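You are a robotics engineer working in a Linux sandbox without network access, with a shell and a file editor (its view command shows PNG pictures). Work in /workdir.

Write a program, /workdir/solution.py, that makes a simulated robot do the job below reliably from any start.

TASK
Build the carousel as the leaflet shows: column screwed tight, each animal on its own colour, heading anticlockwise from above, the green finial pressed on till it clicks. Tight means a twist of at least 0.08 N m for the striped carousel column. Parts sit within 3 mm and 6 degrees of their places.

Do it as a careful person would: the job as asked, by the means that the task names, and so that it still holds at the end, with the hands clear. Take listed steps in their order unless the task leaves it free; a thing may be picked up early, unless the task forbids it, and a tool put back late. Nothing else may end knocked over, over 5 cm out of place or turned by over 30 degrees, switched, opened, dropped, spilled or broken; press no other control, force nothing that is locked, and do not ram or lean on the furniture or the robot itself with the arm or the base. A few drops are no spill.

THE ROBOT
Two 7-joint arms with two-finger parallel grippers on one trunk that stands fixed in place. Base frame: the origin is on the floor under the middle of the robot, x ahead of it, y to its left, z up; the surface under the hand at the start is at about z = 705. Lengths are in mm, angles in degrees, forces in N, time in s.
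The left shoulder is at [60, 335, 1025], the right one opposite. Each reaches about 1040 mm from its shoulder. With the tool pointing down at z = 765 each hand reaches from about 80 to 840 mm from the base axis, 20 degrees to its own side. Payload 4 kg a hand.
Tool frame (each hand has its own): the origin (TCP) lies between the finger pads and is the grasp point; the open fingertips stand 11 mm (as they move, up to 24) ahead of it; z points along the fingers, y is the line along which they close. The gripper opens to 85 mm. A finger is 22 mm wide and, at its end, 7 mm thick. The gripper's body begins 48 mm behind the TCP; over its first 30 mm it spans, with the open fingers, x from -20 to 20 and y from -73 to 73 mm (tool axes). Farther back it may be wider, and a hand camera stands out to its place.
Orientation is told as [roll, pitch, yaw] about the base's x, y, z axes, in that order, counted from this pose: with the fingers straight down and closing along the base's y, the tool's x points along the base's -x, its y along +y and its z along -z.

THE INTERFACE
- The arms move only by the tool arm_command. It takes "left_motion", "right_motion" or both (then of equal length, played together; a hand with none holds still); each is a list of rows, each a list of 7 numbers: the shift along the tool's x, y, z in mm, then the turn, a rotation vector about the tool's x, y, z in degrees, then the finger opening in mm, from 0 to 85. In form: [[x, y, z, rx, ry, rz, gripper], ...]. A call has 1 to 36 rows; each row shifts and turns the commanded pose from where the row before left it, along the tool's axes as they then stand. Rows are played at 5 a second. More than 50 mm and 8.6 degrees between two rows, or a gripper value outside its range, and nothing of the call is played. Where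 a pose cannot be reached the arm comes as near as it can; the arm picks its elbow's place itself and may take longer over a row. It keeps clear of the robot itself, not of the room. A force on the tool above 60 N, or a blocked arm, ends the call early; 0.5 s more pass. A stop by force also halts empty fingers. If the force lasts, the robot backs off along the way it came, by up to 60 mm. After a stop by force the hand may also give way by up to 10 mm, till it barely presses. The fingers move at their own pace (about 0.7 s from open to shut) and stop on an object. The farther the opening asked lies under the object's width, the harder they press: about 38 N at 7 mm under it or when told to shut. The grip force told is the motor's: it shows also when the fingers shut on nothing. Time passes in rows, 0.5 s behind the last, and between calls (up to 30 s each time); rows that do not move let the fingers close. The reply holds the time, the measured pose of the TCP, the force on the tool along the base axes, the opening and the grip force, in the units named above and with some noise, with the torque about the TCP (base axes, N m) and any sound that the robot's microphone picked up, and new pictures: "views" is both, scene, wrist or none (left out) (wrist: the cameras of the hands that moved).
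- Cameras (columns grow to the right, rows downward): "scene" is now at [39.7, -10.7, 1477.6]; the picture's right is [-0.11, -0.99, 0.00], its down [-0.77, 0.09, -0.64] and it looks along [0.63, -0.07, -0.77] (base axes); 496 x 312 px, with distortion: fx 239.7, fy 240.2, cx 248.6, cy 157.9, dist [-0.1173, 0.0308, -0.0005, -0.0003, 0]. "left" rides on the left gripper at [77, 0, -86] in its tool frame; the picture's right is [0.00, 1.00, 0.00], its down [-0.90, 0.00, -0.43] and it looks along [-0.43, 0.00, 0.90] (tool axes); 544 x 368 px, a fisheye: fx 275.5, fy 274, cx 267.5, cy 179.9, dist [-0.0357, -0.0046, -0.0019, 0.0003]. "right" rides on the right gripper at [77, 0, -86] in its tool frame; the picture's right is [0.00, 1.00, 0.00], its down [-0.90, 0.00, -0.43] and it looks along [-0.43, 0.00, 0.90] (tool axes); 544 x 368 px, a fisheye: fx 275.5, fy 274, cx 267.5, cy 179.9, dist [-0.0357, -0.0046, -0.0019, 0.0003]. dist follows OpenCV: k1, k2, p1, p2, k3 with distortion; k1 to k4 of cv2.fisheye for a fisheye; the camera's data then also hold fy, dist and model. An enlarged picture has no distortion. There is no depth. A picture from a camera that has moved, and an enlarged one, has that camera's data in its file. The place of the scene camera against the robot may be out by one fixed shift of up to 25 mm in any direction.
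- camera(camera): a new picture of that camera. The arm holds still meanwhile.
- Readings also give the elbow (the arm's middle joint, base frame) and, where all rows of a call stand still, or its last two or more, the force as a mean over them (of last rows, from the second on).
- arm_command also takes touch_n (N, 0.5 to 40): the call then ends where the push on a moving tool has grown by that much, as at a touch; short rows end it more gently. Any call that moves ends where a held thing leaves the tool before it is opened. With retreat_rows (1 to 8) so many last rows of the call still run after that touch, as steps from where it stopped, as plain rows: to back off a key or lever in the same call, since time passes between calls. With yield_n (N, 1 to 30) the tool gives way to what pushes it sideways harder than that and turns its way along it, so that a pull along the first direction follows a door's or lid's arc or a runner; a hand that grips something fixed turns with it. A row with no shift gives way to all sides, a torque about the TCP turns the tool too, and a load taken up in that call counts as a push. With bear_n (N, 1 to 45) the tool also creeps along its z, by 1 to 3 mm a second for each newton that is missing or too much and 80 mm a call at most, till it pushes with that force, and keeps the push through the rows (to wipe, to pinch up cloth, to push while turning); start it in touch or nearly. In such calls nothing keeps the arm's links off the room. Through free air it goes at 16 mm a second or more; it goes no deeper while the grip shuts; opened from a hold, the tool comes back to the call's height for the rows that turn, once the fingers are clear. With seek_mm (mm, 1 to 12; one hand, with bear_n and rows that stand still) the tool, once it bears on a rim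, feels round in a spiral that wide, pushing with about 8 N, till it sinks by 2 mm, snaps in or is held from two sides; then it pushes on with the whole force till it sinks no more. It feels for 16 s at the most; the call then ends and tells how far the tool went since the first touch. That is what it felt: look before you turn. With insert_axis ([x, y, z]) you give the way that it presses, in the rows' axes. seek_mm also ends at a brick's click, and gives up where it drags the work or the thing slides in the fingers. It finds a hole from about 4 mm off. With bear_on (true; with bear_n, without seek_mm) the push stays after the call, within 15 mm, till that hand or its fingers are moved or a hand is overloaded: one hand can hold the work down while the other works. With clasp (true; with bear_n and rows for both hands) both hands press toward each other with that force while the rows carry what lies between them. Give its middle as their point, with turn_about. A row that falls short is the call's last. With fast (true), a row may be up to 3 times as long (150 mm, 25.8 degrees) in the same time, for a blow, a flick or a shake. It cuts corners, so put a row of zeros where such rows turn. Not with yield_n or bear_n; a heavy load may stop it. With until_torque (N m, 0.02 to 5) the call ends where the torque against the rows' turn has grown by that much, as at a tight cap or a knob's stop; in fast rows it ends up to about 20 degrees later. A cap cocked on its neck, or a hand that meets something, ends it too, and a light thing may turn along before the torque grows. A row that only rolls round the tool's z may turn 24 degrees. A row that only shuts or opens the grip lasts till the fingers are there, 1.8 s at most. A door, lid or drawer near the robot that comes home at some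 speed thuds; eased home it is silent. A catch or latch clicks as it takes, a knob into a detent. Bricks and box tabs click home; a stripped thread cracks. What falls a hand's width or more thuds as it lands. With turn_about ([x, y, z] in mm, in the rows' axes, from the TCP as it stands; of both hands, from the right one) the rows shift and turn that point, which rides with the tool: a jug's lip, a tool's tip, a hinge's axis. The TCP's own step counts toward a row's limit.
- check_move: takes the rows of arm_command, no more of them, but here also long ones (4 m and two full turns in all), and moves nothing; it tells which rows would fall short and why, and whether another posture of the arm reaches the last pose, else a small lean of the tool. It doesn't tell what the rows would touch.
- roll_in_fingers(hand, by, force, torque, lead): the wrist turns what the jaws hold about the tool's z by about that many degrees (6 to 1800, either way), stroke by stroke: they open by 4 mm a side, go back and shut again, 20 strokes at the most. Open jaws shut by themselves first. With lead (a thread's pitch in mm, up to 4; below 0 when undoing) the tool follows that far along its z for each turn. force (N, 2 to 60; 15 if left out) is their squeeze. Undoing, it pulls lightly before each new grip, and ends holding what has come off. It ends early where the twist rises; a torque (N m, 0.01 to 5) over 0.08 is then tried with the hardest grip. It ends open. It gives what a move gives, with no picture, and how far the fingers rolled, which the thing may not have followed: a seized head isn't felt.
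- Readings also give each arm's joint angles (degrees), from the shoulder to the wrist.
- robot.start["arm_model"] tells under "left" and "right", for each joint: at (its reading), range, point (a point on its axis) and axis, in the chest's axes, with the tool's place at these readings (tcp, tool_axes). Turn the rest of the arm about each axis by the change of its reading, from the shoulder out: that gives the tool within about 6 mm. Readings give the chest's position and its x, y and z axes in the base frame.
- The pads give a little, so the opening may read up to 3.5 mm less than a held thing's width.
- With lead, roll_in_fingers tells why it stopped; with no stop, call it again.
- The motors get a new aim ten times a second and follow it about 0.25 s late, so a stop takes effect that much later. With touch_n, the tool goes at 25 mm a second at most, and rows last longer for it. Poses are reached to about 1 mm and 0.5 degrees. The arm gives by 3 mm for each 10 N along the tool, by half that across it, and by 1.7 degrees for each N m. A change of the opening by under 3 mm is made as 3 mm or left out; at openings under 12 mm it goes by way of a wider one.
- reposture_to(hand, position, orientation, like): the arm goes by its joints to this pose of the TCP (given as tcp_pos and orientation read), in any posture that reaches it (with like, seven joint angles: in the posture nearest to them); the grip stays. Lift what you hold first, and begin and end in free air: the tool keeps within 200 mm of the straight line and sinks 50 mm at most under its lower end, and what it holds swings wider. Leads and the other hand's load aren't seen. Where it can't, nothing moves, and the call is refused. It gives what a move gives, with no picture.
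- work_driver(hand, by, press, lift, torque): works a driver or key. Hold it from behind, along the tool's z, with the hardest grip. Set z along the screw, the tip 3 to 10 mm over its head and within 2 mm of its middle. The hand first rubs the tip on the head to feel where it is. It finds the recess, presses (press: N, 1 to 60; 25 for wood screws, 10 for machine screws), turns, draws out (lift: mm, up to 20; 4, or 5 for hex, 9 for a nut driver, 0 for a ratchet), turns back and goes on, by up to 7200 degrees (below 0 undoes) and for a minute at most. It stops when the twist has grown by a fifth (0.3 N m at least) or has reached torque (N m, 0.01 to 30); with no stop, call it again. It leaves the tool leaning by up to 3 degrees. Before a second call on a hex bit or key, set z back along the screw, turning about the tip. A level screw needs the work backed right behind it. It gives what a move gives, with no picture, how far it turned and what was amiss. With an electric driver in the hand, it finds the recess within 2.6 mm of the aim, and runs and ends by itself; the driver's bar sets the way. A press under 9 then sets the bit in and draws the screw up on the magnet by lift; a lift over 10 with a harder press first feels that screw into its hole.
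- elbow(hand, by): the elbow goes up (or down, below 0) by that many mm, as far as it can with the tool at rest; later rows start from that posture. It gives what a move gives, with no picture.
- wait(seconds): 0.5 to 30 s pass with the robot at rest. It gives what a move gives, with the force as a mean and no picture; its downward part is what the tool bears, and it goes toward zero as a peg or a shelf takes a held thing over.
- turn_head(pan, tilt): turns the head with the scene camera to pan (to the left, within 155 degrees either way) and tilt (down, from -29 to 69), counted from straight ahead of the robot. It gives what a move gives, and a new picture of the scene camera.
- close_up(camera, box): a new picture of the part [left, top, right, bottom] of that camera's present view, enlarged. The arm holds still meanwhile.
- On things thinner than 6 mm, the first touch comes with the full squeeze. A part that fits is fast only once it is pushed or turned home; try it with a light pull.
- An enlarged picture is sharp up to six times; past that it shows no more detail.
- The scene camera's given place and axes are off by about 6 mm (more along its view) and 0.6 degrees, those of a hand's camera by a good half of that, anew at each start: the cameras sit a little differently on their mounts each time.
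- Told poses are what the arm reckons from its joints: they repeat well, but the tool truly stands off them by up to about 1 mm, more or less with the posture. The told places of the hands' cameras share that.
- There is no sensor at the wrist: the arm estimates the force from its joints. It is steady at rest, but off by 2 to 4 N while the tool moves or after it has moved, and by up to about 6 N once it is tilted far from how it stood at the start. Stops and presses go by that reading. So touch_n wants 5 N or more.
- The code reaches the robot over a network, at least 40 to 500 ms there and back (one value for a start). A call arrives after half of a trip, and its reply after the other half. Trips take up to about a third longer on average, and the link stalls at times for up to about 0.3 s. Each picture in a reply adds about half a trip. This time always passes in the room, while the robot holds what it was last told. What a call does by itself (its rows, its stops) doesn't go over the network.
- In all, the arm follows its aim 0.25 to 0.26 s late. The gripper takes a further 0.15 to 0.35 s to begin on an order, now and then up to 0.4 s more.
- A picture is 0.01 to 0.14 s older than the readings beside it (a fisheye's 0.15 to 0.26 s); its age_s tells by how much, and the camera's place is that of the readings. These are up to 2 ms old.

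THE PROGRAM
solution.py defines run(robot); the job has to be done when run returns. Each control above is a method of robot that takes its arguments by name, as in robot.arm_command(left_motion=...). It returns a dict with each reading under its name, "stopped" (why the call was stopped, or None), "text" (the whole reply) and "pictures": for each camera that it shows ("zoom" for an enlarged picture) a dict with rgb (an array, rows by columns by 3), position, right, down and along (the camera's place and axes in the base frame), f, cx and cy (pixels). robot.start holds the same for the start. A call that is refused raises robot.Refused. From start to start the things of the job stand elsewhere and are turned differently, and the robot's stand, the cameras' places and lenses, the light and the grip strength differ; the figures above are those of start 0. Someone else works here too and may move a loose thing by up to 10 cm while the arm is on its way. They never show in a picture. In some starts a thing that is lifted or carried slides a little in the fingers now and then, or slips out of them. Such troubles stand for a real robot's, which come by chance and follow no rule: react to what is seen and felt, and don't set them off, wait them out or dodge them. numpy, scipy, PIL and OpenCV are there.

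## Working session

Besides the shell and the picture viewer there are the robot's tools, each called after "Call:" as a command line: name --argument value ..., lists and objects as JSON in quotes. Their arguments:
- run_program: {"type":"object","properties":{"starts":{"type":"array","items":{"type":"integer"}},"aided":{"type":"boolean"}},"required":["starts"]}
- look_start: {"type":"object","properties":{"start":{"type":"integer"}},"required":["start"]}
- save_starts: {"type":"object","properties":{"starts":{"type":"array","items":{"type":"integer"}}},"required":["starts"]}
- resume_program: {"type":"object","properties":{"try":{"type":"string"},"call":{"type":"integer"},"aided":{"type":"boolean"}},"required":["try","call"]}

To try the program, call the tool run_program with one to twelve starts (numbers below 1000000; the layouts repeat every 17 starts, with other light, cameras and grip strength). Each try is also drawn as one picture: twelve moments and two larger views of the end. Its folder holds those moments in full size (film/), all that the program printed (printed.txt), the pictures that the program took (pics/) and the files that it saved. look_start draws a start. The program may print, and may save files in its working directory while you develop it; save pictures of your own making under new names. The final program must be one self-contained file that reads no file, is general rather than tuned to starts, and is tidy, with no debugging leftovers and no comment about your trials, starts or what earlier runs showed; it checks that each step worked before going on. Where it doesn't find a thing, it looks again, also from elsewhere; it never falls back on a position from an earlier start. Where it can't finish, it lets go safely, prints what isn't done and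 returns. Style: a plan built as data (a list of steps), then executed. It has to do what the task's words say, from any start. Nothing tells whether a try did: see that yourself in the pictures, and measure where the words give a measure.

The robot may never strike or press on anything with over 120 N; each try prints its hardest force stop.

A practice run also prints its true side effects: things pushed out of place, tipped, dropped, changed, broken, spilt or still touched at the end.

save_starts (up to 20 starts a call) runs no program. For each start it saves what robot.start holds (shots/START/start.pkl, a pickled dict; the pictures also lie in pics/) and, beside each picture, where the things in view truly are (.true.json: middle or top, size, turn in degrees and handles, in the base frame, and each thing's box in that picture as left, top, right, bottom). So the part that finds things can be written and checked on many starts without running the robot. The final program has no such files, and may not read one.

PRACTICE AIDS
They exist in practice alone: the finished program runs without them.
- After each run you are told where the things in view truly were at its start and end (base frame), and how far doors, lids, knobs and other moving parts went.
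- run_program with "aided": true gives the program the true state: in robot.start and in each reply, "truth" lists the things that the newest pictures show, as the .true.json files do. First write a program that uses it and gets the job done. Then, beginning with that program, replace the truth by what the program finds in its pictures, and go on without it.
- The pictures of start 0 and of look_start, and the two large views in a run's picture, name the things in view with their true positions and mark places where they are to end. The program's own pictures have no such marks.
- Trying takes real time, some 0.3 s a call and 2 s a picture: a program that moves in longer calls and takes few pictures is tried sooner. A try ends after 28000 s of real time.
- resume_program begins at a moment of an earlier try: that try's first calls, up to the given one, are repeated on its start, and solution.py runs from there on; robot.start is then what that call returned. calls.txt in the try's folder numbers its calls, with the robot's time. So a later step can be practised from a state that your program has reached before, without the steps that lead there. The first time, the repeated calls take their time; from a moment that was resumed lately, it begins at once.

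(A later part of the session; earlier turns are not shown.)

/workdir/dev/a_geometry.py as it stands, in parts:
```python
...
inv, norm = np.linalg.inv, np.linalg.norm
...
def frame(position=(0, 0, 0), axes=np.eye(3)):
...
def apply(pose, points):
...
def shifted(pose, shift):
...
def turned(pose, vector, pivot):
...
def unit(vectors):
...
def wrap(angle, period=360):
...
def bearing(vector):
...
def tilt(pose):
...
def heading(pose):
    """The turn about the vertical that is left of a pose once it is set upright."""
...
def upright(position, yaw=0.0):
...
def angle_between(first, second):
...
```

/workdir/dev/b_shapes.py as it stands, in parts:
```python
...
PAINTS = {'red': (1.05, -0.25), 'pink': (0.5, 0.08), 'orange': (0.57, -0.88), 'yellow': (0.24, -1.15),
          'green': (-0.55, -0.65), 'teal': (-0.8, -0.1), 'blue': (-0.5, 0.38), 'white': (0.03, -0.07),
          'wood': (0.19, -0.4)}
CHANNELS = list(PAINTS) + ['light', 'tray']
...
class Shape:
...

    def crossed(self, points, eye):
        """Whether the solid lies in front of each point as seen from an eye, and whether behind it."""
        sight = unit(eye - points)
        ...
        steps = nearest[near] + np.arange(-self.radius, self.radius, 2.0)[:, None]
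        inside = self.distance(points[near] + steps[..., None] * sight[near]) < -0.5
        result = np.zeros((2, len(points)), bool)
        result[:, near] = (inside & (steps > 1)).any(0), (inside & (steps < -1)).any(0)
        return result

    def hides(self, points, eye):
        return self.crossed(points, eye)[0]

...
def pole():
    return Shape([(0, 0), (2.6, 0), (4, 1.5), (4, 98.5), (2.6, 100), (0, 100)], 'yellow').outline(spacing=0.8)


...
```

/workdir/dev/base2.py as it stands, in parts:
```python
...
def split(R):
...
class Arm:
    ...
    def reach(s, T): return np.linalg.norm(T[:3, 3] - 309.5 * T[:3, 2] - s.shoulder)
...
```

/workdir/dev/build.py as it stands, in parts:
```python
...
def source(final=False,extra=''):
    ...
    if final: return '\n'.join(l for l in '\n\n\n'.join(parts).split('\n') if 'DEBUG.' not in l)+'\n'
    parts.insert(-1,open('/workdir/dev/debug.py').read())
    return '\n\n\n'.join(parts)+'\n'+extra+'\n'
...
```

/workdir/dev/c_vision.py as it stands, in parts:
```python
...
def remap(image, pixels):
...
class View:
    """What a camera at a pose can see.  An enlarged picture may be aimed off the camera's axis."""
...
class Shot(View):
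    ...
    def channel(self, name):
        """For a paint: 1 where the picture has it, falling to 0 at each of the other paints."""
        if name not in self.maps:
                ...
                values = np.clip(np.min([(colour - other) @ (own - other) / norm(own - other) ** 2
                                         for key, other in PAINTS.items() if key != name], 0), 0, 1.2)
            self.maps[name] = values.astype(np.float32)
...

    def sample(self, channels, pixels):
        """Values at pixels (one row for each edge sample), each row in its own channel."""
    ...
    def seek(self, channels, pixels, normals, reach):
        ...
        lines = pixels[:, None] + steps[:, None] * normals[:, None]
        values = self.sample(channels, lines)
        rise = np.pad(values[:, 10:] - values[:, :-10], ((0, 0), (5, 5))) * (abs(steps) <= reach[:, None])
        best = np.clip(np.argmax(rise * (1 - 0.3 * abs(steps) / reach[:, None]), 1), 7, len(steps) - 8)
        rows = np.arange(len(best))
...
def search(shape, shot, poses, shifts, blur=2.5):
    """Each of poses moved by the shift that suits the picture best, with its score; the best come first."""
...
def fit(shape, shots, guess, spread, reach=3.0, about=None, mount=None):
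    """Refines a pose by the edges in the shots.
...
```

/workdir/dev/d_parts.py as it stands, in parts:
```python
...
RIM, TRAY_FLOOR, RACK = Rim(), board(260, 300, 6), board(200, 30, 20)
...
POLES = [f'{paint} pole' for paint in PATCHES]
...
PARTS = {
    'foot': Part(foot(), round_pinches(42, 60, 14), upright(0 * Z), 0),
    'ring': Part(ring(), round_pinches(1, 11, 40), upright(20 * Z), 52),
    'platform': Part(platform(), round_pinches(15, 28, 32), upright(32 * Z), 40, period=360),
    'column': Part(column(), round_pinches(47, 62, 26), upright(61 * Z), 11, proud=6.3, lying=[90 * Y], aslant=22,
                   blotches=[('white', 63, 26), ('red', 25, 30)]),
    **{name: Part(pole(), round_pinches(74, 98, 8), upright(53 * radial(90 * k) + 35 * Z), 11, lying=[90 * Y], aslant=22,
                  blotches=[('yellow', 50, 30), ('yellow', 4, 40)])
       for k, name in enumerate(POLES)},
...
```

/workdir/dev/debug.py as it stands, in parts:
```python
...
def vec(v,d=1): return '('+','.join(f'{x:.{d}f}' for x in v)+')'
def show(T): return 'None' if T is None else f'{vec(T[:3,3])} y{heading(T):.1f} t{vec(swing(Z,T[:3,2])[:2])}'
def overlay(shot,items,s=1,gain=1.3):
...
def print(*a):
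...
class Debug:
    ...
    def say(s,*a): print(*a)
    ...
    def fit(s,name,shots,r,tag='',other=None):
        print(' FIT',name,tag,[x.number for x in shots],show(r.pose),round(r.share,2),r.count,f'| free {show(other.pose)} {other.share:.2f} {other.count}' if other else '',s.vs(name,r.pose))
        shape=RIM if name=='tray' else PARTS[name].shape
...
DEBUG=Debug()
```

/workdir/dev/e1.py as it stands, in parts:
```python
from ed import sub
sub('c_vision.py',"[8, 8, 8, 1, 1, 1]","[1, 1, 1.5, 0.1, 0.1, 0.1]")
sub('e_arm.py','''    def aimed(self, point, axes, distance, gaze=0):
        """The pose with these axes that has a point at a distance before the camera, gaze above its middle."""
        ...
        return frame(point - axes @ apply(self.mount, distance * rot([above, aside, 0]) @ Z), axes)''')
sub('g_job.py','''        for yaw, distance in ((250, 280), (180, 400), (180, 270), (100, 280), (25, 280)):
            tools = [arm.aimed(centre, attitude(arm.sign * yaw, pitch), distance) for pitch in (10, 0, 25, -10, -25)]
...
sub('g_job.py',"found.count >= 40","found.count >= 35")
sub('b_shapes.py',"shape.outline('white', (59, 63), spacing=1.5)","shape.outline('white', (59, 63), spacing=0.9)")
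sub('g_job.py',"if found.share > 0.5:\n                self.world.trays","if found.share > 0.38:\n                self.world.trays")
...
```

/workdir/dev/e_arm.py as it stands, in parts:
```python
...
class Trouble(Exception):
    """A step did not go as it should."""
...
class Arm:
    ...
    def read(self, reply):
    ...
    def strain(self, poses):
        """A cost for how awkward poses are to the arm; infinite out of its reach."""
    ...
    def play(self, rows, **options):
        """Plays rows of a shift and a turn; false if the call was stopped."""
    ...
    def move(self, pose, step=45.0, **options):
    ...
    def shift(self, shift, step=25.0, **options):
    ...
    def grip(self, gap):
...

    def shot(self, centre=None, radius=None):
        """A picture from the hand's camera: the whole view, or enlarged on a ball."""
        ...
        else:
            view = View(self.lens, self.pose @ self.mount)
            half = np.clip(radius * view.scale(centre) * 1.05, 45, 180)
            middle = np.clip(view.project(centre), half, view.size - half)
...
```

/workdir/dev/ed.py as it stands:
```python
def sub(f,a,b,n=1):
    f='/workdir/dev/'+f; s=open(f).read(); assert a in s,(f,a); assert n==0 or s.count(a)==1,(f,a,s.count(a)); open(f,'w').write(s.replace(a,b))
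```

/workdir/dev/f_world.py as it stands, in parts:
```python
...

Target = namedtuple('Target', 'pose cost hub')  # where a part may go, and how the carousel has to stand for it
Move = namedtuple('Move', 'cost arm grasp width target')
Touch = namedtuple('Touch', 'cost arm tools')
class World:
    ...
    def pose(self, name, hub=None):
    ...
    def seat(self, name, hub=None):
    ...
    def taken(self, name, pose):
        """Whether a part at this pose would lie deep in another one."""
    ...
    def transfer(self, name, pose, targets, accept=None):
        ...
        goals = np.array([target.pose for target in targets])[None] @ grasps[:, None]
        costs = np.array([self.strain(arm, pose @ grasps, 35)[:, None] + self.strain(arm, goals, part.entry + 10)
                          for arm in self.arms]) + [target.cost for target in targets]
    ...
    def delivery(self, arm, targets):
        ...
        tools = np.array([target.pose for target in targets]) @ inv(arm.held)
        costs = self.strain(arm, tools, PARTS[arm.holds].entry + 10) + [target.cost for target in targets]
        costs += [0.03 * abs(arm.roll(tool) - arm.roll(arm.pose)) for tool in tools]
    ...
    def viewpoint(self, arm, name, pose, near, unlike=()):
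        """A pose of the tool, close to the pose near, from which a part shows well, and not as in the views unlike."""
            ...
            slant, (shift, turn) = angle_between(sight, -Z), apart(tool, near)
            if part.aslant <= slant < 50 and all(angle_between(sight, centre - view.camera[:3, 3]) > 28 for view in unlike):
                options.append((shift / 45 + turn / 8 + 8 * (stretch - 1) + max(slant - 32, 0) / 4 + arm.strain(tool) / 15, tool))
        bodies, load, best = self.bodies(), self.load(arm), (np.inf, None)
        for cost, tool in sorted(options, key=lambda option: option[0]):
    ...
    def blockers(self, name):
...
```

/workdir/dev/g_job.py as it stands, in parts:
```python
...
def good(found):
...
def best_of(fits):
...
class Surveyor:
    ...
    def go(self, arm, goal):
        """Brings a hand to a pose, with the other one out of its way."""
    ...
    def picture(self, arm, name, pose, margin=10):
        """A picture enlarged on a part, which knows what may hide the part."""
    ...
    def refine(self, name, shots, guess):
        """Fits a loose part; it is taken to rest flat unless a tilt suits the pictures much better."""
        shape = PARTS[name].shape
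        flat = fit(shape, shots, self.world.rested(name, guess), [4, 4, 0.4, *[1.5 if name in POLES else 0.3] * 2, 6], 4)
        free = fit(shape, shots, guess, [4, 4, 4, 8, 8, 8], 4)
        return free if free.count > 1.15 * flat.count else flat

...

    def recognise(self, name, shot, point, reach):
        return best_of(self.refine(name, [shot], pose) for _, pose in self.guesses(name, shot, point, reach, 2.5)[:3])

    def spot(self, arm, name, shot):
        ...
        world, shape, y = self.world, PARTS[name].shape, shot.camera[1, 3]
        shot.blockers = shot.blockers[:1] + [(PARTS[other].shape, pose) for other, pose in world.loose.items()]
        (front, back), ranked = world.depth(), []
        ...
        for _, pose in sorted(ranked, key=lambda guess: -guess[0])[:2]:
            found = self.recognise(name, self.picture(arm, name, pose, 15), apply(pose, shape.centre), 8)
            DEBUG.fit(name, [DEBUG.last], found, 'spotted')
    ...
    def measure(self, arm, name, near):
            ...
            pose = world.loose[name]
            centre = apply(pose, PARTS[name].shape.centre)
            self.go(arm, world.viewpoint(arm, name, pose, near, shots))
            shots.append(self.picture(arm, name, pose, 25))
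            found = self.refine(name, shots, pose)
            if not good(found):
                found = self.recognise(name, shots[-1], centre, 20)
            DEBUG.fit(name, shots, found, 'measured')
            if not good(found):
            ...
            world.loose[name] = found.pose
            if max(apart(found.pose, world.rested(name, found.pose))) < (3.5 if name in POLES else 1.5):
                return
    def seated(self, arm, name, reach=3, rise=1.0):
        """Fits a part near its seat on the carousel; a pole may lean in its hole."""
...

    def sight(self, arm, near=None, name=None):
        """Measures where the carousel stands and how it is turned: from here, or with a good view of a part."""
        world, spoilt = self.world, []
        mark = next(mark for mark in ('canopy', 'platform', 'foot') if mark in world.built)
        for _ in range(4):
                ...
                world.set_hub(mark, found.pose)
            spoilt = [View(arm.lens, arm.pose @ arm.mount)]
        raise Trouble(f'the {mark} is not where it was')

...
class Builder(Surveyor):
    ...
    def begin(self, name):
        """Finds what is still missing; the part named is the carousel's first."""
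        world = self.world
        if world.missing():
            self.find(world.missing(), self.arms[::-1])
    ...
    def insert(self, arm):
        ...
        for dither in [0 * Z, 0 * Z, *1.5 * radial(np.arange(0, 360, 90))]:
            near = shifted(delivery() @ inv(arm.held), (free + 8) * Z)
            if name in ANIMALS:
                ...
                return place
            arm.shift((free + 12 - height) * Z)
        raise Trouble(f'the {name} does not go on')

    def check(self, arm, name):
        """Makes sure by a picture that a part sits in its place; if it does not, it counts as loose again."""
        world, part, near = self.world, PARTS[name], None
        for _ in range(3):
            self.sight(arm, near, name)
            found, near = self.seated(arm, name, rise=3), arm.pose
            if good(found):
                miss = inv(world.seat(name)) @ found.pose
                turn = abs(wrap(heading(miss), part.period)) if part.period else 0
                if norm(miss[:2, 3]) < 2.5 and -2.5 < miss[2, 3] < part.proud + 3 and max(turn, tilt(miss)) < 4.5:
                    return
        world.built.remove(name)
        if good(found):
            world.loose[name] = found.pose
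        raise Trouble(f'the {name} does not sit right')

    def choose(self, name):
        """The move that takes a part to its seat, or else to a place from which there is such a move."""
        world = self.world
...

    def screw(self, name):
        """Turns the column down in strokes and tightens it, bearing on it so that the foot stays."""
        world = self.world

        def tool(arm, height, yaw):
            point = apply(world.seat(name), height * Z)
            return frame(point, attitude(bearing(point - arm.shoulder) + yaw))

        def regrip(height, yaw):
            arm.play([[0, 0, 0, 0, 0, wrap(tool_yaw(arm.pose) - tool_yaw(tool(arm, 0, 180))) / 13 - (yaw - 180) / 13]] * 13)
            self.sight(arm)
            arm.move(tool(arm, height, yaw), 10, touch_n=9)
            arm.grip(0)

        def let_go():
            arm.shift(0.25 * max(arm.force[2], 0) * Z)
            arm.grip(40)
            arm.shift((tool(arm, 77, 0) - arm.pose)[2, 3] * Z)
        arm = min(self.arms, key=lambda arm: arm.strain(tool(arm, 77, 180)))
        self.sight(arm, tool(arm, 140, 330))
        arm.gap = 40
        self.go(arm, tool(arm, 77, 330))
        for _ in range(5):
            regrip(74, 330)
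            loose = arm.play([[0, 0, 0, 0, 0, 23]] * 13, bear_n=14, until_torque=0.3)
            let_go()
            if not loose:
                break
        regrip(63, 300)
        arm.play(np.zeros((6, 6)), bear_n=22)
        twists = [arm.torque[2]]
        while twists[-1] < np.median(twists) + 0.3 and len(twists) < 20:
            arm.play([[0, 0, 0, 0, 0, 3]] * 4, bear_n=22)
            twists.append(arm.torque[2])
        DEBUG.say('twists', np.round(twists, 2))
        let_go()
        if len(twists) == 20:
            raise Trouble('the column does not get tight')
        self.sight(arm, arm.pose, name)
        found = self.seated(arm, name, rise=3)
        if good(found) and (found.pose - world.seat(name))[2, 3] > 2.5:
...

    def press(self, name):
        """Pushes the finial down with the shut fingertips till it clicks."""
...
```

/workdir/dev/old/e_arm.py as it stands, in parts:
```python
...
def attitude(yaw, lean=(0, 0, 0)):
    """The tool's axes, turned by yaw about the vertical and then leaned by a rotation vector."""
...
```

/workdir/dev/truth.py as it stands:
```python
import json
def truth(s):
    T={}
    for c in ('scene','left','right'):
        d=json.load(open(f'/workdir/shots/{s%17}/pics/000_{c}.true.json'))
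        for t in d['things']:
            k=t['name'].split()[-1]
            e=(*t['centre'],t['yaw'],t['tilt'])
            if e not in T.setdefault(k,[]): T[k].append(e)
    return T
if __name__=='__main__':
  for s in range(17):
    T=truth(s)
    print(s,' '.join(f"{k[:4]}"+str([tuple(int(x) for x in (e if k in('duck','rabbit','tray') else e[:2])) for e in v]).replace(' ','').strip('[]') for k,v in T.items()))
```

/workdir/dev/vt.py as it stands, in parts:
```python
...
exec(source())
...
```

View /workdir/dev/m.png

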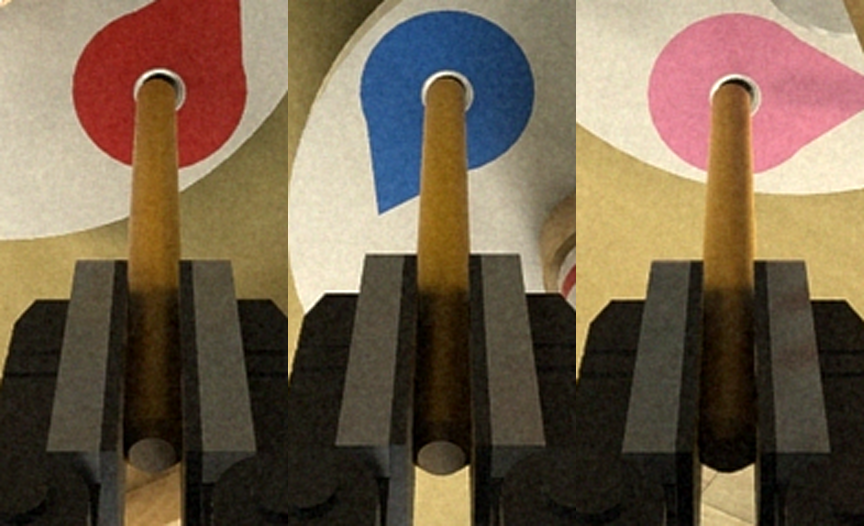

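```bash
cd /workdir/dev; cat > e2.py <<'EOF'
from ed import sub
sub('b_shapes.py',"""          'wood': (0.19, -0.4)}""","""          'wood': (0.19, -0.4), 'amber': (0.34, -0.85)}""")
sub('b_shapes.py',"(0, 100)], 'yellow')","(0, 100)], 'amber')")
sub('d_parts.py',"[('yellow', 50, 30), ('yellow', 4, 40)]","[('amber', 50, 30), ('amber', 4, 40)]")
sub('c_vision.py',"for key, other in PAINTS.items() if key != name], 0)","for other in PAINTS.values() if norm(own - other) > 0.35], 0)")
sub('c_vision.py',"at each of the other paints.","at each paint that is clearly another.")
sub('b_shapes.py','''    def crossed(self, points, eye):
        """Whether the solid lies in front of each point as seen from an eye, and whether behind it."""''','''    def crossed(self, points, eye, margin=-0.5, beyond=1):
        """Whether the solid lies in front of each point as seen from an eye, and whether behind it."""''')
sub('b_shapes.py',"* sight[near]) < -0.5","* sight[near]) < margin")
sub('b_shapes.py',"(inside & (steps > 1)).any(0), (inside & (steps < -1)).any(0)","(inside & (steps > beyond)).any(0), (inside & (steps < -beyond)).any(0)")
sub('b_shapes.py',"return self.crossed(points, eye)[0]","return self.crossed(points, eye, 0.7, 4)[0]")
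sub('g_job.py',"[4, 4, 0.4, *[1.5 if name in POLES else 0.3] * 2, 6]","[4, 4, 0.4, 0.3, 0.3, 6]")
sub('g_job.py',"""            if not good(found):
                del world.loose[name]""","""            if not good(found) or world.taken(name, found.pose):
                del world.loose[name]""")
sub('g_job.py',"shot.blockers = shot.blockers[:1] + [(PARTS[other].shape, pose) for other, pose in world.loose.items()]","shot.blockers = shot.blockers[:1] + world.blockers(name)")
s=open('g_job.py').read()
a=s.index('    def screw(self, name):'); b=s.index('    def press(self, name):')
s=s[:a]+'''    def screw(self, name):
        """Turns the column down till the twist rises, bearing on it so that the foot stays."""
        world, twists = self.world, []

        def tool(arm, height):
            point = apply(world.seat(name), height * Z)
            return frame(point, attitude(bearing(point - arm.shoulder) + 330))

        def stroke():
            self.sight(arm)
            twists.append(arm.torque[2])
            arm.move(tool(arm, 70), 10, touch_n=9)
            twists.append(arm.torque[2])
            arm.grip(0)
            arm.play(np.zeros((4, 6)), bear_n=18)
            twists.append(arm.torque[2])
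            for step in range(1, 22):
                ease = 0.07 * arm.force[:2] @ arm.pose[:2, :2]  # a sideways push would shove the foot along
                arm.play([[*ease, 0, 0, 0, 7], [0, 0, 0, 0, 0, 7]], bear_n=18)
                twists.append(arm.torque[2])
                rise = np.array(twists[-2:]) - np.median(twists[:-2])
                if rise.min() > 0.25 or rise[-1] > 0.45:
                    return True
            return False
        arm = min(self.arms, key=lambda arm: arm.strain(turned(tool(arm, 77), -150 * Z, world.hub[:3, 3])))
        self.sight(arm, tool(arm, 140))
        arm.gap = 40
        self.go(arm, tool(arm, 79))
        for _ in range(7):
            tight = stroke()
            DEBUG.say('twists', *np.round(twists[-24:], 2))
            arm.shift(0.25 * max(arm.force[2], 0) * Z)
            arm.grip(40)
            arm.shift((tool(arm, 79) - arm.pose)[2, 3] * Z)
            if tight:
                break
            arm.play([[0, 0, 0, 0, 0, -21]] * 14)
        else:
            raise Trouble('the column does not get tight')
        self.sight(arm, arm.pose, name)
        found = self.seated(arm, name, rise=3)
        if good(found) and (found.pose - world.seat(name))[2, 3] > 2.5:
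            raise Trouble('the column is not down yet')

'''+s[b:]
a=s.index('    def check(self, arm, name):'); b=s.index('    def choose(self, name):')
s=s[:a]+'''    def check(self, arm, name):
        """Makes sure by a picture that a part sits in its place; if it does not, it counts as loose again."""
        world, part, spoilt = self.world, PARTS[name], []
        for attempt in range(4):
            self.sight(arm, arm.pose if attempt else None, name, spoilt[1:])
            found = self.seated(arm, name, rise=3)
            spoilt.append(arm.view())
            if good(found):
                miss = inv(world.seat(name)) @ found.pose
                turn = abs(wrap(heading(miss), part.period)) if part.period else 0
                if norm(miss[:2, 3]) < 2.5 and -2.5 < miss[2, 3] < part.proud + 3 and max(turn, tilt(miss)) < 4.5:
                    return
        world.built.remove(name)
        if good(found):
            world.loose[name] = found.pose
        raise Trouble(f'the {name} does not sit right')

'''+s[b:]
open('g_job.py','w').write(s)
sub('g_job.py',"def sight(self, arm, near=None, name=None):","def sight(self, arm, near=None, name=None, spoilt=()):")
sub('g_job.py',"world, spoilt = self.world, []\n        mark","world = self.world\n        mark")
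sub('g_job.py',"            spoilt = [View(arm.lens, arm.pose @ arm.mount)]\n        raise Trouble(f'the {mark}","            spoilt = [arm.view()]\n        raise Trouble(f'the {mark}")
sub('g_job.py',"""            spoilt = [View(arm.lens, arm.pose @ arm.mount)]
            self.go(arm, self.world.viewpoint(arm, name, self.world.seat(name), arm.pose, spoilt))""","""            self.go(arm, self.world.viewpoint(arm, name, self.world.seat(name), arm.pose, [arm.view()]))""")
sub('e_arm.py',"    def shot(self, centre","    def view(self):\n        return View(self.lens, self.pose @ self.mount)\n\n    def shot(self, centre")
sub('e_arm.py',"view = View(self.lens, self.pose @ self.mount)\n            half","view = self.view()\n            half")
sub('g_job.py',"(free + 8) * Z","(free + HOVER) * Z",0)
sub('g_job.py',"arm.shift((free + 12 - height) * Z)","arm.shift((free + HOVER - height) * Z)")
sub('f_world.py',"part.entry + 10","part.entry + HOVER")
sub('f_world.py',".entry + 10) + [target",".entry + HOVER) + [target")
sub('f_world.py',"\nTarget = namedtuple","\nHOVER = 22  # how far above the way into its seat a part is held to be measured\n\nTarget = namedtuple")
EOF
python3 e2.py; cat > t13.py <<'EOF'
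exec(open('/workdir/dev/vt.py').read())
for n,P in ((86,(586.5,-59.5,740)),(88,(586.5,-59.5,740)),(74,(687.3,-28.7,740)),(67,(652.8,-95.5,740)),(80,(623,5.8,740))):
    s=shot_of('016',n); s.blockers.append((PARTS['platform'].shape,upright((637.3,-44.5,737)))); s.blockers.append((PARTS['column'].shape,upright((637.3,-44.5,766))))
    f=fit(PARTS['red pole'].shape,[s],upright(P),[.5,.5,.3,2,2,1],about=upright(P)); print(n,show(f.pose),round(f.share,2),f.count)
for n,P in ((62,(560,-245,711)),(68,(610,-245,711)),(75,(660,-245,711)),(81,(710,-245,711))):
    s=shot_of('016',n); s.blockers.append((RACK,upright((635,-245,711))))
    for sp in ([4,4,.4,.3,.3,6],[4,4,4,8,8,8]):
        f=fit(PARTS['red pole'].shape,[s],upright(P),sp,4); print(n,show(f.pose),round(f.share,2),f.count,end=' | ')
    print()
EOF
python3 t13.py; python3 build.py "ATTEMPTS=2"
```

```text
86 (586.2,-59.3,740.0) y0.0 t(0.2,-0.3) 0.95 231
88 (586.0,-59.0,740.0) y-0.0 t(0.2,-0.2) 0.93 227
74 (687.3,-28.8,740.0) y0.0 t(0.0,0.6) 0.65 158
67 (652.6,-95.1,739.9) y0.0 t(-0.1,0.3) 0.91 223
80 (622.5,5.8,740.0) y-0.0 t(-0.0,-0.1) 0.93 227
1625 linesTraceback (most recent call last):
  File "/workdir/dev/t13.py", line 8, in <module>
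    f=fit(PARTS['red pole'].shape,[s],upright(P),sp,4); print(n,show(f.pose),round(f.share,2),f.count,end=' | ')
                                                        ~~~~~^^^^^^^^^^^^^^^^^^^^^^^^^^^^^^^^^^^^^^^^^^^^^^^^^^^
TypeError: print() got an unexpected keyword argument 'end'
```

```bash
cd /workdir/dev; cat > e3.py <<'EOF'
from ed import sub
sub('c_vision.py','''        values = self.sample(channels, lines)
        rise = np.pad(values[:, 10:] - values[:, :-10], ((0, 0), (5, 5))) * (abs(steps) <= reach[:, None])
''','''        values, light = self.sample(channels, lines), remap(self.channel('light'), lines)
        alike = np.minimum(values[:, 10:], values[:, :-10]) * (channels < len(PAINTS))[:, None]
        shade = np.minimum(alike * abs(light[:, 10:] - light[:, :-10]), 0.3)  # all that shows on a ground of its paint
        rise = np.pad(np.maximum(values[:, 10:] - values[:, :-10], shade), ((0, 0), (5, 5)))
        rise *= abs(steps) <= reach[:, None]
''')
EOF
cat > t13.py <<'EOF'
exec(open('/workdir/dev/vt.py').read())
import re
for n,P in ((86,(586.5,-59.5,740)),(74,(687.3,-28.7,740))):
    s=shot_of('016',n); s.blockers.append((PARTS['platform'].shape,upright((637.3,-44.5,737)))); s.blockers.append((PARTS['column'].shape,upright((637.3,-44.5,766))))
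    f=fit(PARTS['red pole'].shape,[s],upright(P),[.5,.5,.3,2,2,1],about=upright(P)); print(n,show(f.pose),round(f.share,2),f.count)
for n,P in ((62,(560,-245,711)),(68,(610,-245,711))):
    s=shot_of('016',n); s.blockers.append((RACK,upright((635,-245,711))))
    fs=[fit(PARTS['red pole'].shape,[s],upright(P),sp,4) for sp in ([4,4,.4,.3,.3,6],[4,4,4,8,8,8])]
    print(n,*[(show(f.pose),round(f.share,2),f.count) for f in fs])
for l in open('/workdir/runs/016_start9/log.txt'):
    m=re.match(r' FIT (dog|fish|duck|rabbit|column|finial) \w+ \[(\d+)\] \((.*?)\) y(\S+) t\S+ (\S+) (\d+)',l)
    if m and int(m[2])<50:
        s=shot_of('016',int(m[2])); p=upright(eval(m[3]),float(m[4])); f=fit(PARTS[m[1]].shape,[s],shifted(p,[1.5,-1.5,0]),[4,4,.4,.3,.3,6],4)
        print(m[1],m[2],m[5],m[6],'->',round(f.share,2),f.count,vec((f.pose-p)[:3,3]))
EOF
python3 t13.py; python3 e3.py; echo; python3 t13.py
```

```text
86 (586.2,-59.3,740.0) y0.0 t(0.2,-0.3) 0.95 231
74 (687.3,-28.8,740.0) y0.0 t(0.0,0.6) 0.65 158
62 ('(559.1,-244.5,711.0) y-0.3 t(-0.0,0.1)', 0.81, 178) ('(547.5,-247.8,712.6) y-0.6 t(-2.0,7.4)', 0.98, 219)
68 ('(609.1,-244.2,711.0) y-0.6 t(0.1,0.1)', 0.8, 175) ('(595.5,-248.0,714.6) y-0.2 t(-2.4,9.3)', 1.0, 229)
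column 13 0.86 242 -> 0.86 242 (0.1,-0.0,-0.2)
dog 14 0.76 130 -> 0.76 131 (-0.0,0.0,0.2)
fish 15 0.77 135 -> 0.59 113 (-0.5,-5.1,-0.1)
rabbit 16 0.23 44 -> 0.2 39 (-1.4,-1.8,0.0)
finial 17 0.97 146 -> 0.97 143 (-0.0,-0.0,0.0)
rabbit 20 0.21 40 -> 0.11 21 (3.1,-4.4,0.0)
duck 32 0.95 167 -> 0.96 168 (0.0,-0.0,0.2)
rabbit 33 0.93 170 -> 0.94 171 (0.1,0.1,0.3)
column 46 0.88 238 -> 0.88 238 (-0.1,-0.0,-0.2)
column 47 0.89 226 -> 0.89 229 (-0.0,-0.0,-0.2)
column 49 0.75 182 -> 0.75 182 (-0.1,0.1,-0.0)

86 (586.2,-59.3,740.0) y0.0 t(0.2,-0.3) 0.95 231
74 (687.2,-28.7,740.0) y-0.0 t(0.1,0.7) 0.78 189
62 ('(559.1,-244.5,711.0) y-0.3 t(-0.0,0.1)', 0.81, 178) ('(547.5,-247.8,712.5) y-0.6 t(-2.0,7.4)', 0.98, 219)
68 ('(609.1,-244.2,711.0) y-0.6 t(0.1,0.1)', 0.8, 175) ('(595.5,-248.0,714.6) y-0.2 t(-2.4,9.3)', 1.0, 229)
column 13 0.86 242 -> 0.86 242 (0.1,-0.0,-0.2)
dog 14 0.76 130 -> 0.76 131 (-0.0,0.0,0.2)
fish 15 0.77 135 -> 0.59 113 (-0.5,-5.1,-0.1)
rabbit 16 0.23 44 -> 0.2 39 (-1.4,-1.8,0.0)
finial 17 0.97 146 -> 0.97 143 (-0.0,-0.0,0.0)
rabbit 20 0.21 40 -> 0.11 21 (3.1,-4.4,0.0)
duck 32 0.95 167 -> 0.96 168 (0.0,-0.0,0.2)
rabbit 33 0.93 170 -> 0.94 171 (0.1,0.1,0.3)
column 46 0.88 238 -> 0.88 238 (-0.1,-0.0,-0.2)
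column 47 0.89 226 -> 0.89 229 (-0.0,-0.0,-0.2)
column 49 0.75 182 -> 0.74 181 (-0.1,0.1,-0.0)
```

```bash
cd /workdir/dev; cat > t14.py <<'EOF'
exec(open('/workdir/dev/vt.py').read())
s=shot_of('016',62); s.blockers.append((RACK,upright((635,-245,711))))
a=overlay(s,[(PARTS['red pole'].shape,upright((559.1,-244.5,711)))],2,1.8)[300:800,380:700]
a0=overlay(s,[],2,1.8)[300:800,380:700]
s=shot_of('016',15); print([l for l in open('/workdir/runs/016_start9/log.txt') if 'fish spotted' in l or 'dog spotted' in l])
f=fit(PARTS['fish'].shape,[s],upright((555,194,711),-105),[4,4,.4,.3,.3,6],4); print(show(f.pose),f[1:])
b=cv2.resize(overlay(s,[(PARTS['fish'].shape,f.pose)],2,1.8)[200:900,200:900],(500,500))
cv2.imwrite('m.png',np.hstack([a,a0,b]))
EOF
python3 t14.py
```

```text
[' FIT dog spotted [14] (558.5,309.1,711.2) y-85.0 t(0.1,-0.0) 0.76 130  T d(0.5,0.2,0.2) y-85 t0\n', ' FIT fish spotted [15] (556.1,203.3,711.8) y74.0 t(16.1,-1.2) 0.77 135  T d(0.7,4.3,0.0) y-105 t0\n']
(554.6,194.1,710.9) y-105.2 t(0.1,0.7) (0.764367816091954, 133)
```

View /workdir/dev/m.png

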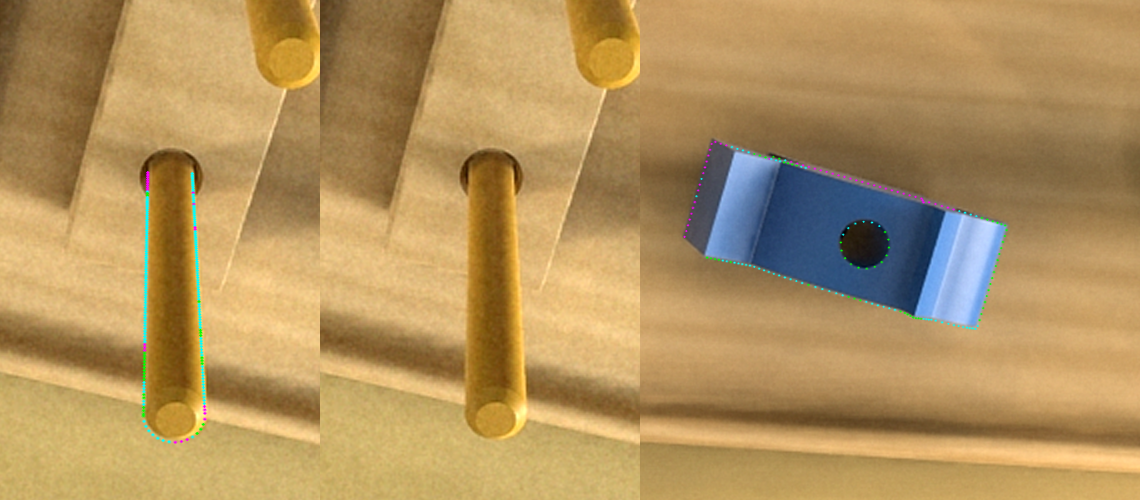

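```bash
cd /workdir/dev; cat > e4.py <<'EOF'
from ed import sub
sub('g_job.py',"return free if free.count > 1.15 * flat.count else flat","return max(flat, free._replace(count=free.count / 1.3), key=lambda found: found.count)")
sub('g_job.py',"""    def recognise(self, name, shot, point, reach):
        return best_of(self.refine(name, [shot], pose) for _, pose in self.guesses(name, shot, point, reach, 2.5)[:3])""",
"""    def recognise(self, name, shots, pose, reach):
        \"\"\"The best fit near a pose, which may have the part the wrong way round.\"\"\"
        guesses = self.guesses(name, shots[-1], apply(pose, PARTS[name].shape.centre), reach, 2.5)[:3]
        return best_of(self.refine(name, shots, guess) for _, guess in [(0, pose)] + guesses)""")
sub('g_job.py',"self.recognise(name, self.picture(arm, name, pose, 15), apply(pose, shape.centre), 8)","self.recognise(name, [self.picture(arm, name, pose, 15)], pose, 8)")
sub('g_job.py',"""            centre = apply(pose, PARTS[name].shape.centre)
            self.go(arm, world.viewpoint(arm, name, pose, near, shots))
            shots.append(self.picture(arm, name, pose, 25))
            found = self.refine(name, shots, pose)
            if not good(found):
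                found = self.recognise(name, shots[-1], centre, 20)
""","""            self.go(arm, world.viewpoint(arm, name, pose, near, shots))
            shots.append(self.picture(arm, name, pose, 25))
            found = self.recognise(name, shots, pose, 20)
""")
sub('g_job.py',"< (3.5 if name in POLES else 1.5):","< 1.5:")
sub('f_world.py',"""            if part.aslant <= slant < 50 and all(angle_between(sight, centre - view.camera[:3, 3]) > 28 for view in unlike):
                options.append((shift / 45 + turn / 8 + 8 * (stretch - 1) + max(slant - 32, 0) / 4 + arm.strain(tool) / 15, tool))
""","""            edgewise = part.shape.width and abs(unit(sight) @ pose[:3, 1]) < 0.28  # head and tail then look alike
            fresh = all(angle_between(sight, centre - view.camera[:3, 3]) > 28 for view in unlike)
            if part.aslant <= slant < 50 and fresh and not edgewise:
                cost = shift / 45 + turn / 8 + 8 * (stretch - 1) + max(slant - 32, 0) / 4 + arm.strain(tool) / 15
                options.append((cost, tool))
""")
sub('debug.py',"round(r.share,2),r.count,","round(r.share,2),int(r.count),")
EOF
python3 e4.py; python3 build.py "ATTEMPTS=2"
```

```text
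1630 lines
```

Call:
run_program --starts '[9,0]' --aided true

```text
start 9: the program ran to its end; ended at 761 s after 487 calls; force stops 0; side effects: none; picture: runs/017_start9/film.png
truly, at the start (base frame, mm): carousel foot middle [632.0, -57.0, 741.0], turned 178.0 degrees; wooden spacer ring middle [716.0, 115.0, 717.0], turned -93.0 degrees; carousel platform middle [674.0, 268.0, 725.0], turned -73.0 degrees; carousel pole middle [560.0, -245.0, 761.0], turned -90.0 degrees; carousel pole middle [610.0, -245.0, 761.0], turned -90.0 degrees; carousel pole middle [660.0, -245.0, 761.0], turned -90.0 degrees; carousel pole middle [710.0, -245.0, 761.0], turned -90.0 degrees; carousel dog middle [558.0, 308.0, 732.0], turned -85.0 degrees; carousel duck middle [547.0, -334.0, 731.0], turned 85.0 degrees; carousel fish middle [555.0, 194.0, 729.0], turned -105.0 degrees; carousel rabbit middle [549.0, -435.0, 733.0], turned -80.0 degrees; carousel canopy middle [665.0, -395.0, 730.0], turned -80.0 degrees; striped carousel column middle [636.0, 120.0, 765.0], turned -93.0 degrees; carousel finial middle [560.0, 116.0, 724.0], turned -93.0 degrees; wooden play tray middle [641.0, 219.0, 712.0], turned -93.0 degrees; wooden play tray middle [635.0, -350.0, 718.0], turned -90.0 degrees
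truly, at the end (base frame, mm): carousel foot middle [633.0, -56.0, 741.0], turned 177.0 degrees; wooden spacer ring middle [633.0, -56.0, 731.0], turned -100.0 degrees; carousel platform middle [633.0, -56.0, 751.0], turned -135.0 degrees; carousel pole middle [634.0, -109.0, 790.0], turned -149.0 degrees; carousel pole middle [686.0, -56.0, 790.0], turned -102.0 degrees; carousel pole middle [633.0, -2.0, 790.0], turned -55.0 degrees; carousel pole middle [580.0, -56.0, 790.0], turned -76.0 degrees; carousel dog middle [635.0, -108.0, 772.0], turned 0.0 degrees; carousel duck middle [685.0, -55.0, 771.0], turned 89.0 degrees; carousel fish middle [633.0, -2.0, 769.0], turned -179.0 degrees; carousel rabbit middle [580.0, -56.0, 773.0], turned -89.0 degrees; carousel canopy middle [633.0, -56.0, 847.0], turned -45.0 degrees; striped carousel column middle [633.0, -56.0, 820.0], turned -108.0 degrees; carousel finial middle [633.0, -56.0, 880.0], turned -120.0 degrees; wooden play tray middle [635.0, -350.0, 718.0], turned -90.0 degrees
truly, parts that move: top grey drawer slides from 0 (shut) to 296 (open) mm: 0 at the start, 0 to 0 on the way, 0 at the end; left birch drawer slides from 0 (shut) to 304 (open) mm: 0 at the start, 0 to 0 on the way, 0 at the end; middle birch drawer slides from 0 (shut) to 304 (open) mm: 0 at the start, 0 to 0 on the way, 0 at the end
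twists 0.04 -0.05 -0.07 -0.05 -0.06 0.0 0.06 -0.15 0.01 0.02 0.1 0.04 0.05 0.05 0.02 -0.02 0.05 -0.13 -0.05 -0.12 -0.02 0.0 0.09 0.05
twists -0.12 -0.1 -0.08 -0.09 0.0 0.05 -0.03 -0.01 -0.01 -0.01 -0.11 0.07 0.09 0.09 -0.02 -0.1 0.03 0.03 0.01 0.09 0.0 0.05 0.03 -0.05
twists -0.07 -0.1 0.0 0.15 -0.08 -0.11 -0.05 -0.02 -0.01 -0.05 0.02 0.01 0.03 0.05 0.05 0.01 0.04 -0.18 -0.02 0.02 -0.02 -0.07 0.09 -0.01
twists -0.07 0.09 -0.01 0.04 -0.06 -0.08 -0.03 -0.05 0.05 0.0 0.1 -0.09 0.01 -0.04 0.0 0.0 0.08 -0.07 -0.04 0.07 0.26 0.08 0.27 0.61
The carousel is built.

start 0: the program ran to its end; ended at 644 s after 407 calls; force stops 0; side effects: none; picture: runs/017_start0/film.png
truly, at the start (base frame, mm): carousel foot middle [647.0, -20.0, 741.0], turned 43.0 degrees; wooden spacer ring middle [711.0, 147.0, 717.0], turned -89.0 degrees; carousel platform middle [659.0, 296.0, 725.0], turned -69.0 degrees; carousel pole middle [563.0, -233.0, 761.0], turned -90.0 degrees; carousel pole middle [613.0, -233.0, 761.0], turned -90.0 degrees; carousel pole middle [663.0, -233.0, 761.0], turned -90.0 degrees; carousel pole middle [713.0, -233.0, 761.0], turned -90.0 degrees; carousel dog middle [541.0, 329.0, 732.0], turned -81.0 degrees; carousel duck middle [633.0, -539.0, 725.0], turned 119.0 degrees; carousel fish middle [545.0, 215.0, 729.0], turned -101.0 degrees; carousel rabbit middle [552.0, -424.0, 733.0], turned -80.0 degrees; carousel canopy middle [668.0, -383.0, 730.0], turned -80.0 degrees; striped carousel column middle [631.0, 146.0, 765.0], turned -89.0 degrees; carousel finial middle [556.0, 137.0, 724.0], turned -89.0 degrees; wooden play tray middle [638.0, -338.0, 718.0], turned -90.0 degrees; wooden play tray middle [629.0, 246.0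, 712.0], turned -89.0 degrees
truly, at the end (base frame, mm): carousel foot middle [647.0, -19.0, 741.0], turned 42.0 degrees; wooden spacer ring middle [647.0, -18.0, 731.0], turned -101.0 degrees; carousel platform middle [647.0, -18.0, 751.0], turned -154.0 degrees; carousel pole middle [632.0, -67.0, 790.0], turned -162.0 degrees; carousel pole middle [697.0, -36.0, 790.0], turned -128.0 degrees; carousel pole middle [665.0, 31.0, 790.0], turned -151.0 degrees; carousel pole middle [597.0, -1.0, 790.0], turned -77.0 degrees; carousel dog middle [632.0, -68.0, 772.0], turned -19.0 degrees; carousel duck middle [697.0, -35.0, 771.0], turned 70.0 degrees; carousel fish middle [629.0, 175.0, 729.0], turned -103.0 degrees; carousel rabbit middle [552.0, -424.0, 733.0], turned -80.0 degrees; carousel canopy middle [668.0, -383.0, 730.0], turned -80.0 degrees; striped carousel column middle [647.0, -19.0, 820.0], turned -106.0 degrees; carousel finial middle [556.0, 137.0, 724.0], turned -89.0 degrees; wooden play tray middle [629.0, 246.0, 712.0], turned -89.0 degrees; top grey drawer middle [624.0, 386.0, 567.0], slid to 0.0 (shut 0.0, open 296.0)
truly, parts that move: top grey drawer slides from 0 (shut) to 296 (open) mm: 0 at the start, 0 to 0 on the way, 0 at the end; left birch drawer slides from 0 (shut) to 304 (open) mm: 0 at the start, 0 to 0 on the way, 0 at the end; middle birch drawer slides from 0 (shut) to 304 (open) mm: 0 at the start, 0 to 0 on the way, 0 at the end
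twists 0.06 0.02 0.0 -0.01 0.0 0.11 0.18 0.07 -0.09 0.17 0.11 0.13 -0.05 -0.02 -0.01 0.03 0.12 0.05 0.08 0.01 0.05 0.05 0.08 0.09
twists 0.12 0.02 -0.03 0.02 0.02 0.09 0.04 -0.04 0.05 0.12 0.09 -0.02 0.16 0.04 0.1 0.08 0.02 0.11 0.05 0.23 0.17 0.13 0.09 0.06
twists 0.13 0.07 0.0 -0.04 0.11 -0.04 0.05 -0.03 0.16 -0.03 0.02 -0.01 0.02 0.08 0.08 0.03 -0.01 0.0 0.03 0.03 0.0 0.1 0.08 0.0
twists 0.1 0.08 0.0 0.04 0.02 0.0 -0.01 0.1 0.2 -0.03 0.05 0.1 -0.04 0.09 -0.06 0.08 0.09 0.04 -0.05 0.03 0.32 0.1 0.46 0.58
the dog on its colour: the dog does not sit right
the fish on its colour: the fish is not as it was
the fish on its colour: the fish is not where it was
Not done: the fish on its colour; the rabbit on its colour; the red pole set upright; the yellow pole set upright; the blue pole set upright; the pink pole set upright; the canopy on the poles; the finial on the spindle; the finial pressed home
```

```bash
cd /workdir/dev; cat > lg.py <<'EOF'
"""python3 lg.py RUN [from [to]] : only what is out of the ordinary"""
import sys,re,glob
for folder in sorted(glob.glob(f'/workdir/runs/{sys.argv[1]}*')):
    lo=int(sys.argv[2]) if len(sys.argv)>2 else 0; hi=int(sys.argv[3]) if len(sys.argv)>3 else 99
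    print('#####',folder[14:]); step=-1; head=None; last=None
    for l in open(folder+'/log.txt'):
        l=l.rstrip(); out=None
        if l.startswith('==='): step=int(l.split()[2]); head='='+l[8:].replace('the ',''); continue
        if not lo<=step<=hi: continue
        if l.startswith(' FIT'):
            m=re.search(r'\) (\S+) (\d+) ',l); d=re.search(r'T d\((.*?)\)',l)
            if 'tray' in l: bad=float(m[1])<.45
            elif 'spotted' in l: bad=.45<float(m[1])<.68 or (d and float(m[1])>.6 and max(abs(float(x)) for x in d[1].split(',')[:2])>5)
            else: bad=not m or float(m[1])<.68 or int(m[2])<50 or (d and max(abs(float(x)) for x in d[1].split(','))>2)
            if bad: out=l
        elif l.startswith(' CAL'): out=l if re.search(r'\(0\.[0-7]',l.split('[(')[1].split(')]')[0].join('()')) else None
        elif l.startswith('  in hand'): out=l if max(abs(float(x)) for x in re.findall(r'-?\d+\.\d',l))>1.8 else None
        elif l.startswith(' LOWERED'): h=float(re.search(r'height (\S+)',l)[1]); out=l if abs(h)>2 and not('column' in l and -4.5<h<0) else None
        elif l.startswith(' MOVE'):
            key=l.split(' cost')[0]+l.split('turn')[-1][:3]
            if key!=last and ('STAGE' in l or 'turn 0' not in l or float(re.search(r'cost (\d+)',l)[1])>60): out=l
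            last=key
        elif l.startswith('   #'):
            if 'heard' in l or ('stopped' in l and 'touch_n' not in l) or 'short' in l or 'reach' in l: out=l[2:]
        elif l.startswith('twists'): out=None
        elif not l.startswith(' SPOTS'): out='!! '+l[:120]
        if out:
            if head: print(head); head=None
            print(out[:170])
    print('  last:',head or step)
EOF
python3 lg.py 017
```

```text
##### 017_start0
= 0 left tray surveyed call 0 t 0 cpu 1
 FIT fish spotted [16] (537.7,209.7,693.4) y-101.2 t(-4.9,4.1) 0.84 112  T d(-6.0,-3.7,-17.8) y-101 t0
= 5 column on stud call 98 t 159 cpu 28
 LOWERED column height -4.7 [-0.28 -0.16]
= 8 yellow pole in its hole call 250 t 357 cpu 36
 FIT yellow pole held [80] (682.8,18.6,768.2) y13.9 t(0.0,1.2) 0.75 125  T d(-1.1,-0.4,-4.8) y-77 t0
  in hand change (-1.6,1.0,-4.5) (-0.1,1.0,-0.0)
 LOWERED yellow pole height -4.4 [0.85 0.16]
= 9 blue pole in its hole call 267 t 383 cpu 38
 FIT blue pole held [86] (610.5,20.2,769.1) y-17.7 t(0.1,0.9) 0.96 155  T d(-1.7,0.1,-3.9) y-107 t1
  in hand change (-1.0,0.3,-4.2) (0.0,1.0,0.0)
 LOWERED blue pole height -4.3 [0.74 0.55]
= 11 dog on its colour call 301 t 433 cpu 44
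 MOVE dog left cost 117 width 58 y-171 l30 y-140 l30 turn -90 cpu 45
 MOVE dog left cost 78 width 58 y-171 l30 y-136 l30 turn 0 cpu 48
 FIT dog held [102] (606.8,-54.6,860.1) y-46.3 t(-2.8,2.7) 0.64 87  T d(-0.6,-0.2,-2.9) y-46 t3
  in hand change (-1.8,-0.8,-1.5) (-2.7,2.9,-0.3)
 LOWERED dog height -3.1 [-0.68  0.91]
!! the dog on its colour: the dog does not sit right
 FIT platform seated [116] (646.6,-18.3,739.3) y-139.9 t(-0.1,0.2) 0.93 395  T d(-1.3,-0.2,2.3) y175 t0
 FIT dog seated [117] (607.9,-52.4,752.4) y-49.6 t(0.1,0.1) 0.6 67  T d(-0.5,-0.2,1.4) y-50 t0
= 12 duck on its colour call 358 t 538 cpu 56
 MOVE duck right cost 106 width 58 y-151 l25 y100 l25 turn -30 cpu 58
 MOVE duck right cost 73 width 58 y-151 l25 y101 l25 turn 0 cpu 60
= 13 fish on its colour call 389 t 599 cpu 63
 MOVE fish left cost 105 width 20 y79 l3 y180 l5 STAGE cpu 65
 MOVE fish left cost 141 width 56 y169 l30 y72 l30 turn 60 cpu 68
 MOVE fish left cost 105 width 56 y169 l30 y71 l30 turn 0 cpu 70
 FIT fish hover [132] (543.5,215.5,711.1) y-101.4 t(0.0,-0.0) 0.0 0  T d(-85.5,40.6,-0.0) y-103 t0
!! the fish on its colour: the fish is not as it was
 FIT fish measured [133] (522.9,193.9,711.0) y-180.0 t(0.0,-0.0) 0.02 4  T d(-106.0,18.9,-0.1) y-103 t0
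!! the fish on its colour: the fish is not where it was
!! Not done: the fish on its colour; the rabbit on its colour; the red pole set upright; the yellow pole set upright; the b
  last: 13
##### 017_start9
= 3 ring on axle call 51 t 86 cpu 14
 FIT foot seated [38] (630.8,-55.8,702.7) y-6.1 t(0.1,-0.1) 1.0 175  T d(-1.2,1.1,-2.3) y178 t0
= 5 column on stud call 87 t 147 cpu 20
 FIT platform seated [52] (631.2,-55.5,734.4) y-59.9 t(0.1,0.1) 0.93 539  T d(-0.8,0.5,-2.6) y-105 t0
 FIT column seated [53] (631.5,-56.2,767.4) y-60.0 t(-0.1,-0.1) 0.73 188  T d(-0.6,-0.1,-2.1) y-108 t0
= 8 yellow pole in its hole call 238 t 343 cpu 28
 FIT yellow pole measured [67] (596.8,-247.7,713.9) y-0.2 t(-2.0,8.5) 1.0 176  T d(-5.9,-0.9,2.3) y-90 t0
 FIT yellow pole held [71] (677.7,-27.2,770.1) y15.4 t(0.1,0.6) 0.76 123  T d(-0.8,0.6,-4.9) y-75 t0
  in hand change (-0.4,0.5,-4.2) (0.2,0.6,-0.1)
 LOWERED yellow pole height -4.1 [0.66 0.23]
= 9 blue pole in its hole call 256 t 371 cpu 31
 FIT blue pole held [77] (605.8,-10.6,768.7) y60.5 t(-0.9,0.5) 0.99 158  T d(-0.8,0.2,-4.3) y-30 t0
  in hand change (-0.1,-0.7,-4.2) (-0.8,0.3,-0.0)
 LOWERED blue pole height -4.6 [-0.44 -0.89]
= 11 dog on its colour call 289 t 419 cpu 37
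 MOVE dog left cost 118 width 58 y-175 l37 y-151 l37 turn -90 cpu 38
 MOVE dog left cost 79 width 58 y-175 l37 y-149 l37 turn 0 cpu 41
= 12 duck on its colour call 318 t 475 cpu 44
 MOVE duck right cost 64 width 58 y175 l25 y122 l25 turn 0 cpu 44
= 13 fish on its colour call 337 t 511 cpu 47
 MOVE fish left cost 143 width 56 y165 l36 y93 l37 turn 60 cpu 50
 MOVE fish left cost 107 width 56 y165 l36 y91 l37 turn 0 cpu 53
= 14 rabbit on its colour call 367 t 571 cpu 55
 MOVE rabbit right cost 116 width 58 y-165 l34 y-175 l34 turn 0 cpu 56
= 20 finial on spindle call 430 t 683 cpu 68
 LOWERED finial height 2.7 [0.41 0.54]
  in hand change (-0.5,-0.7,0.6) (-2.0,2.8,-0.0)
 LOWERED finial height 3.7 [0.31 0.06]
  in hand change (-0.9,-0.7,-0.2) (-1.8,2.7,0.0)
 LOWERED finial height 4.3 [1.77 0.58]
  in hand change (-0.8,-0.4,0.0) (-1.0,1.9,0.0)
 LOWERED finial height 5.1 [-0.12  2.35]
= 21 finial pressed home call 471 t 740 cpu 72
 #483 t755 r 1 (634.4,-54.2,917.1) y-150 l0 F(-2,-1,14) M0.1 o0.0 q83,21 heard: snap
= 22 hands clear call 486 t 756 cpu 73
!! The carousel is built.
  last: 22
```

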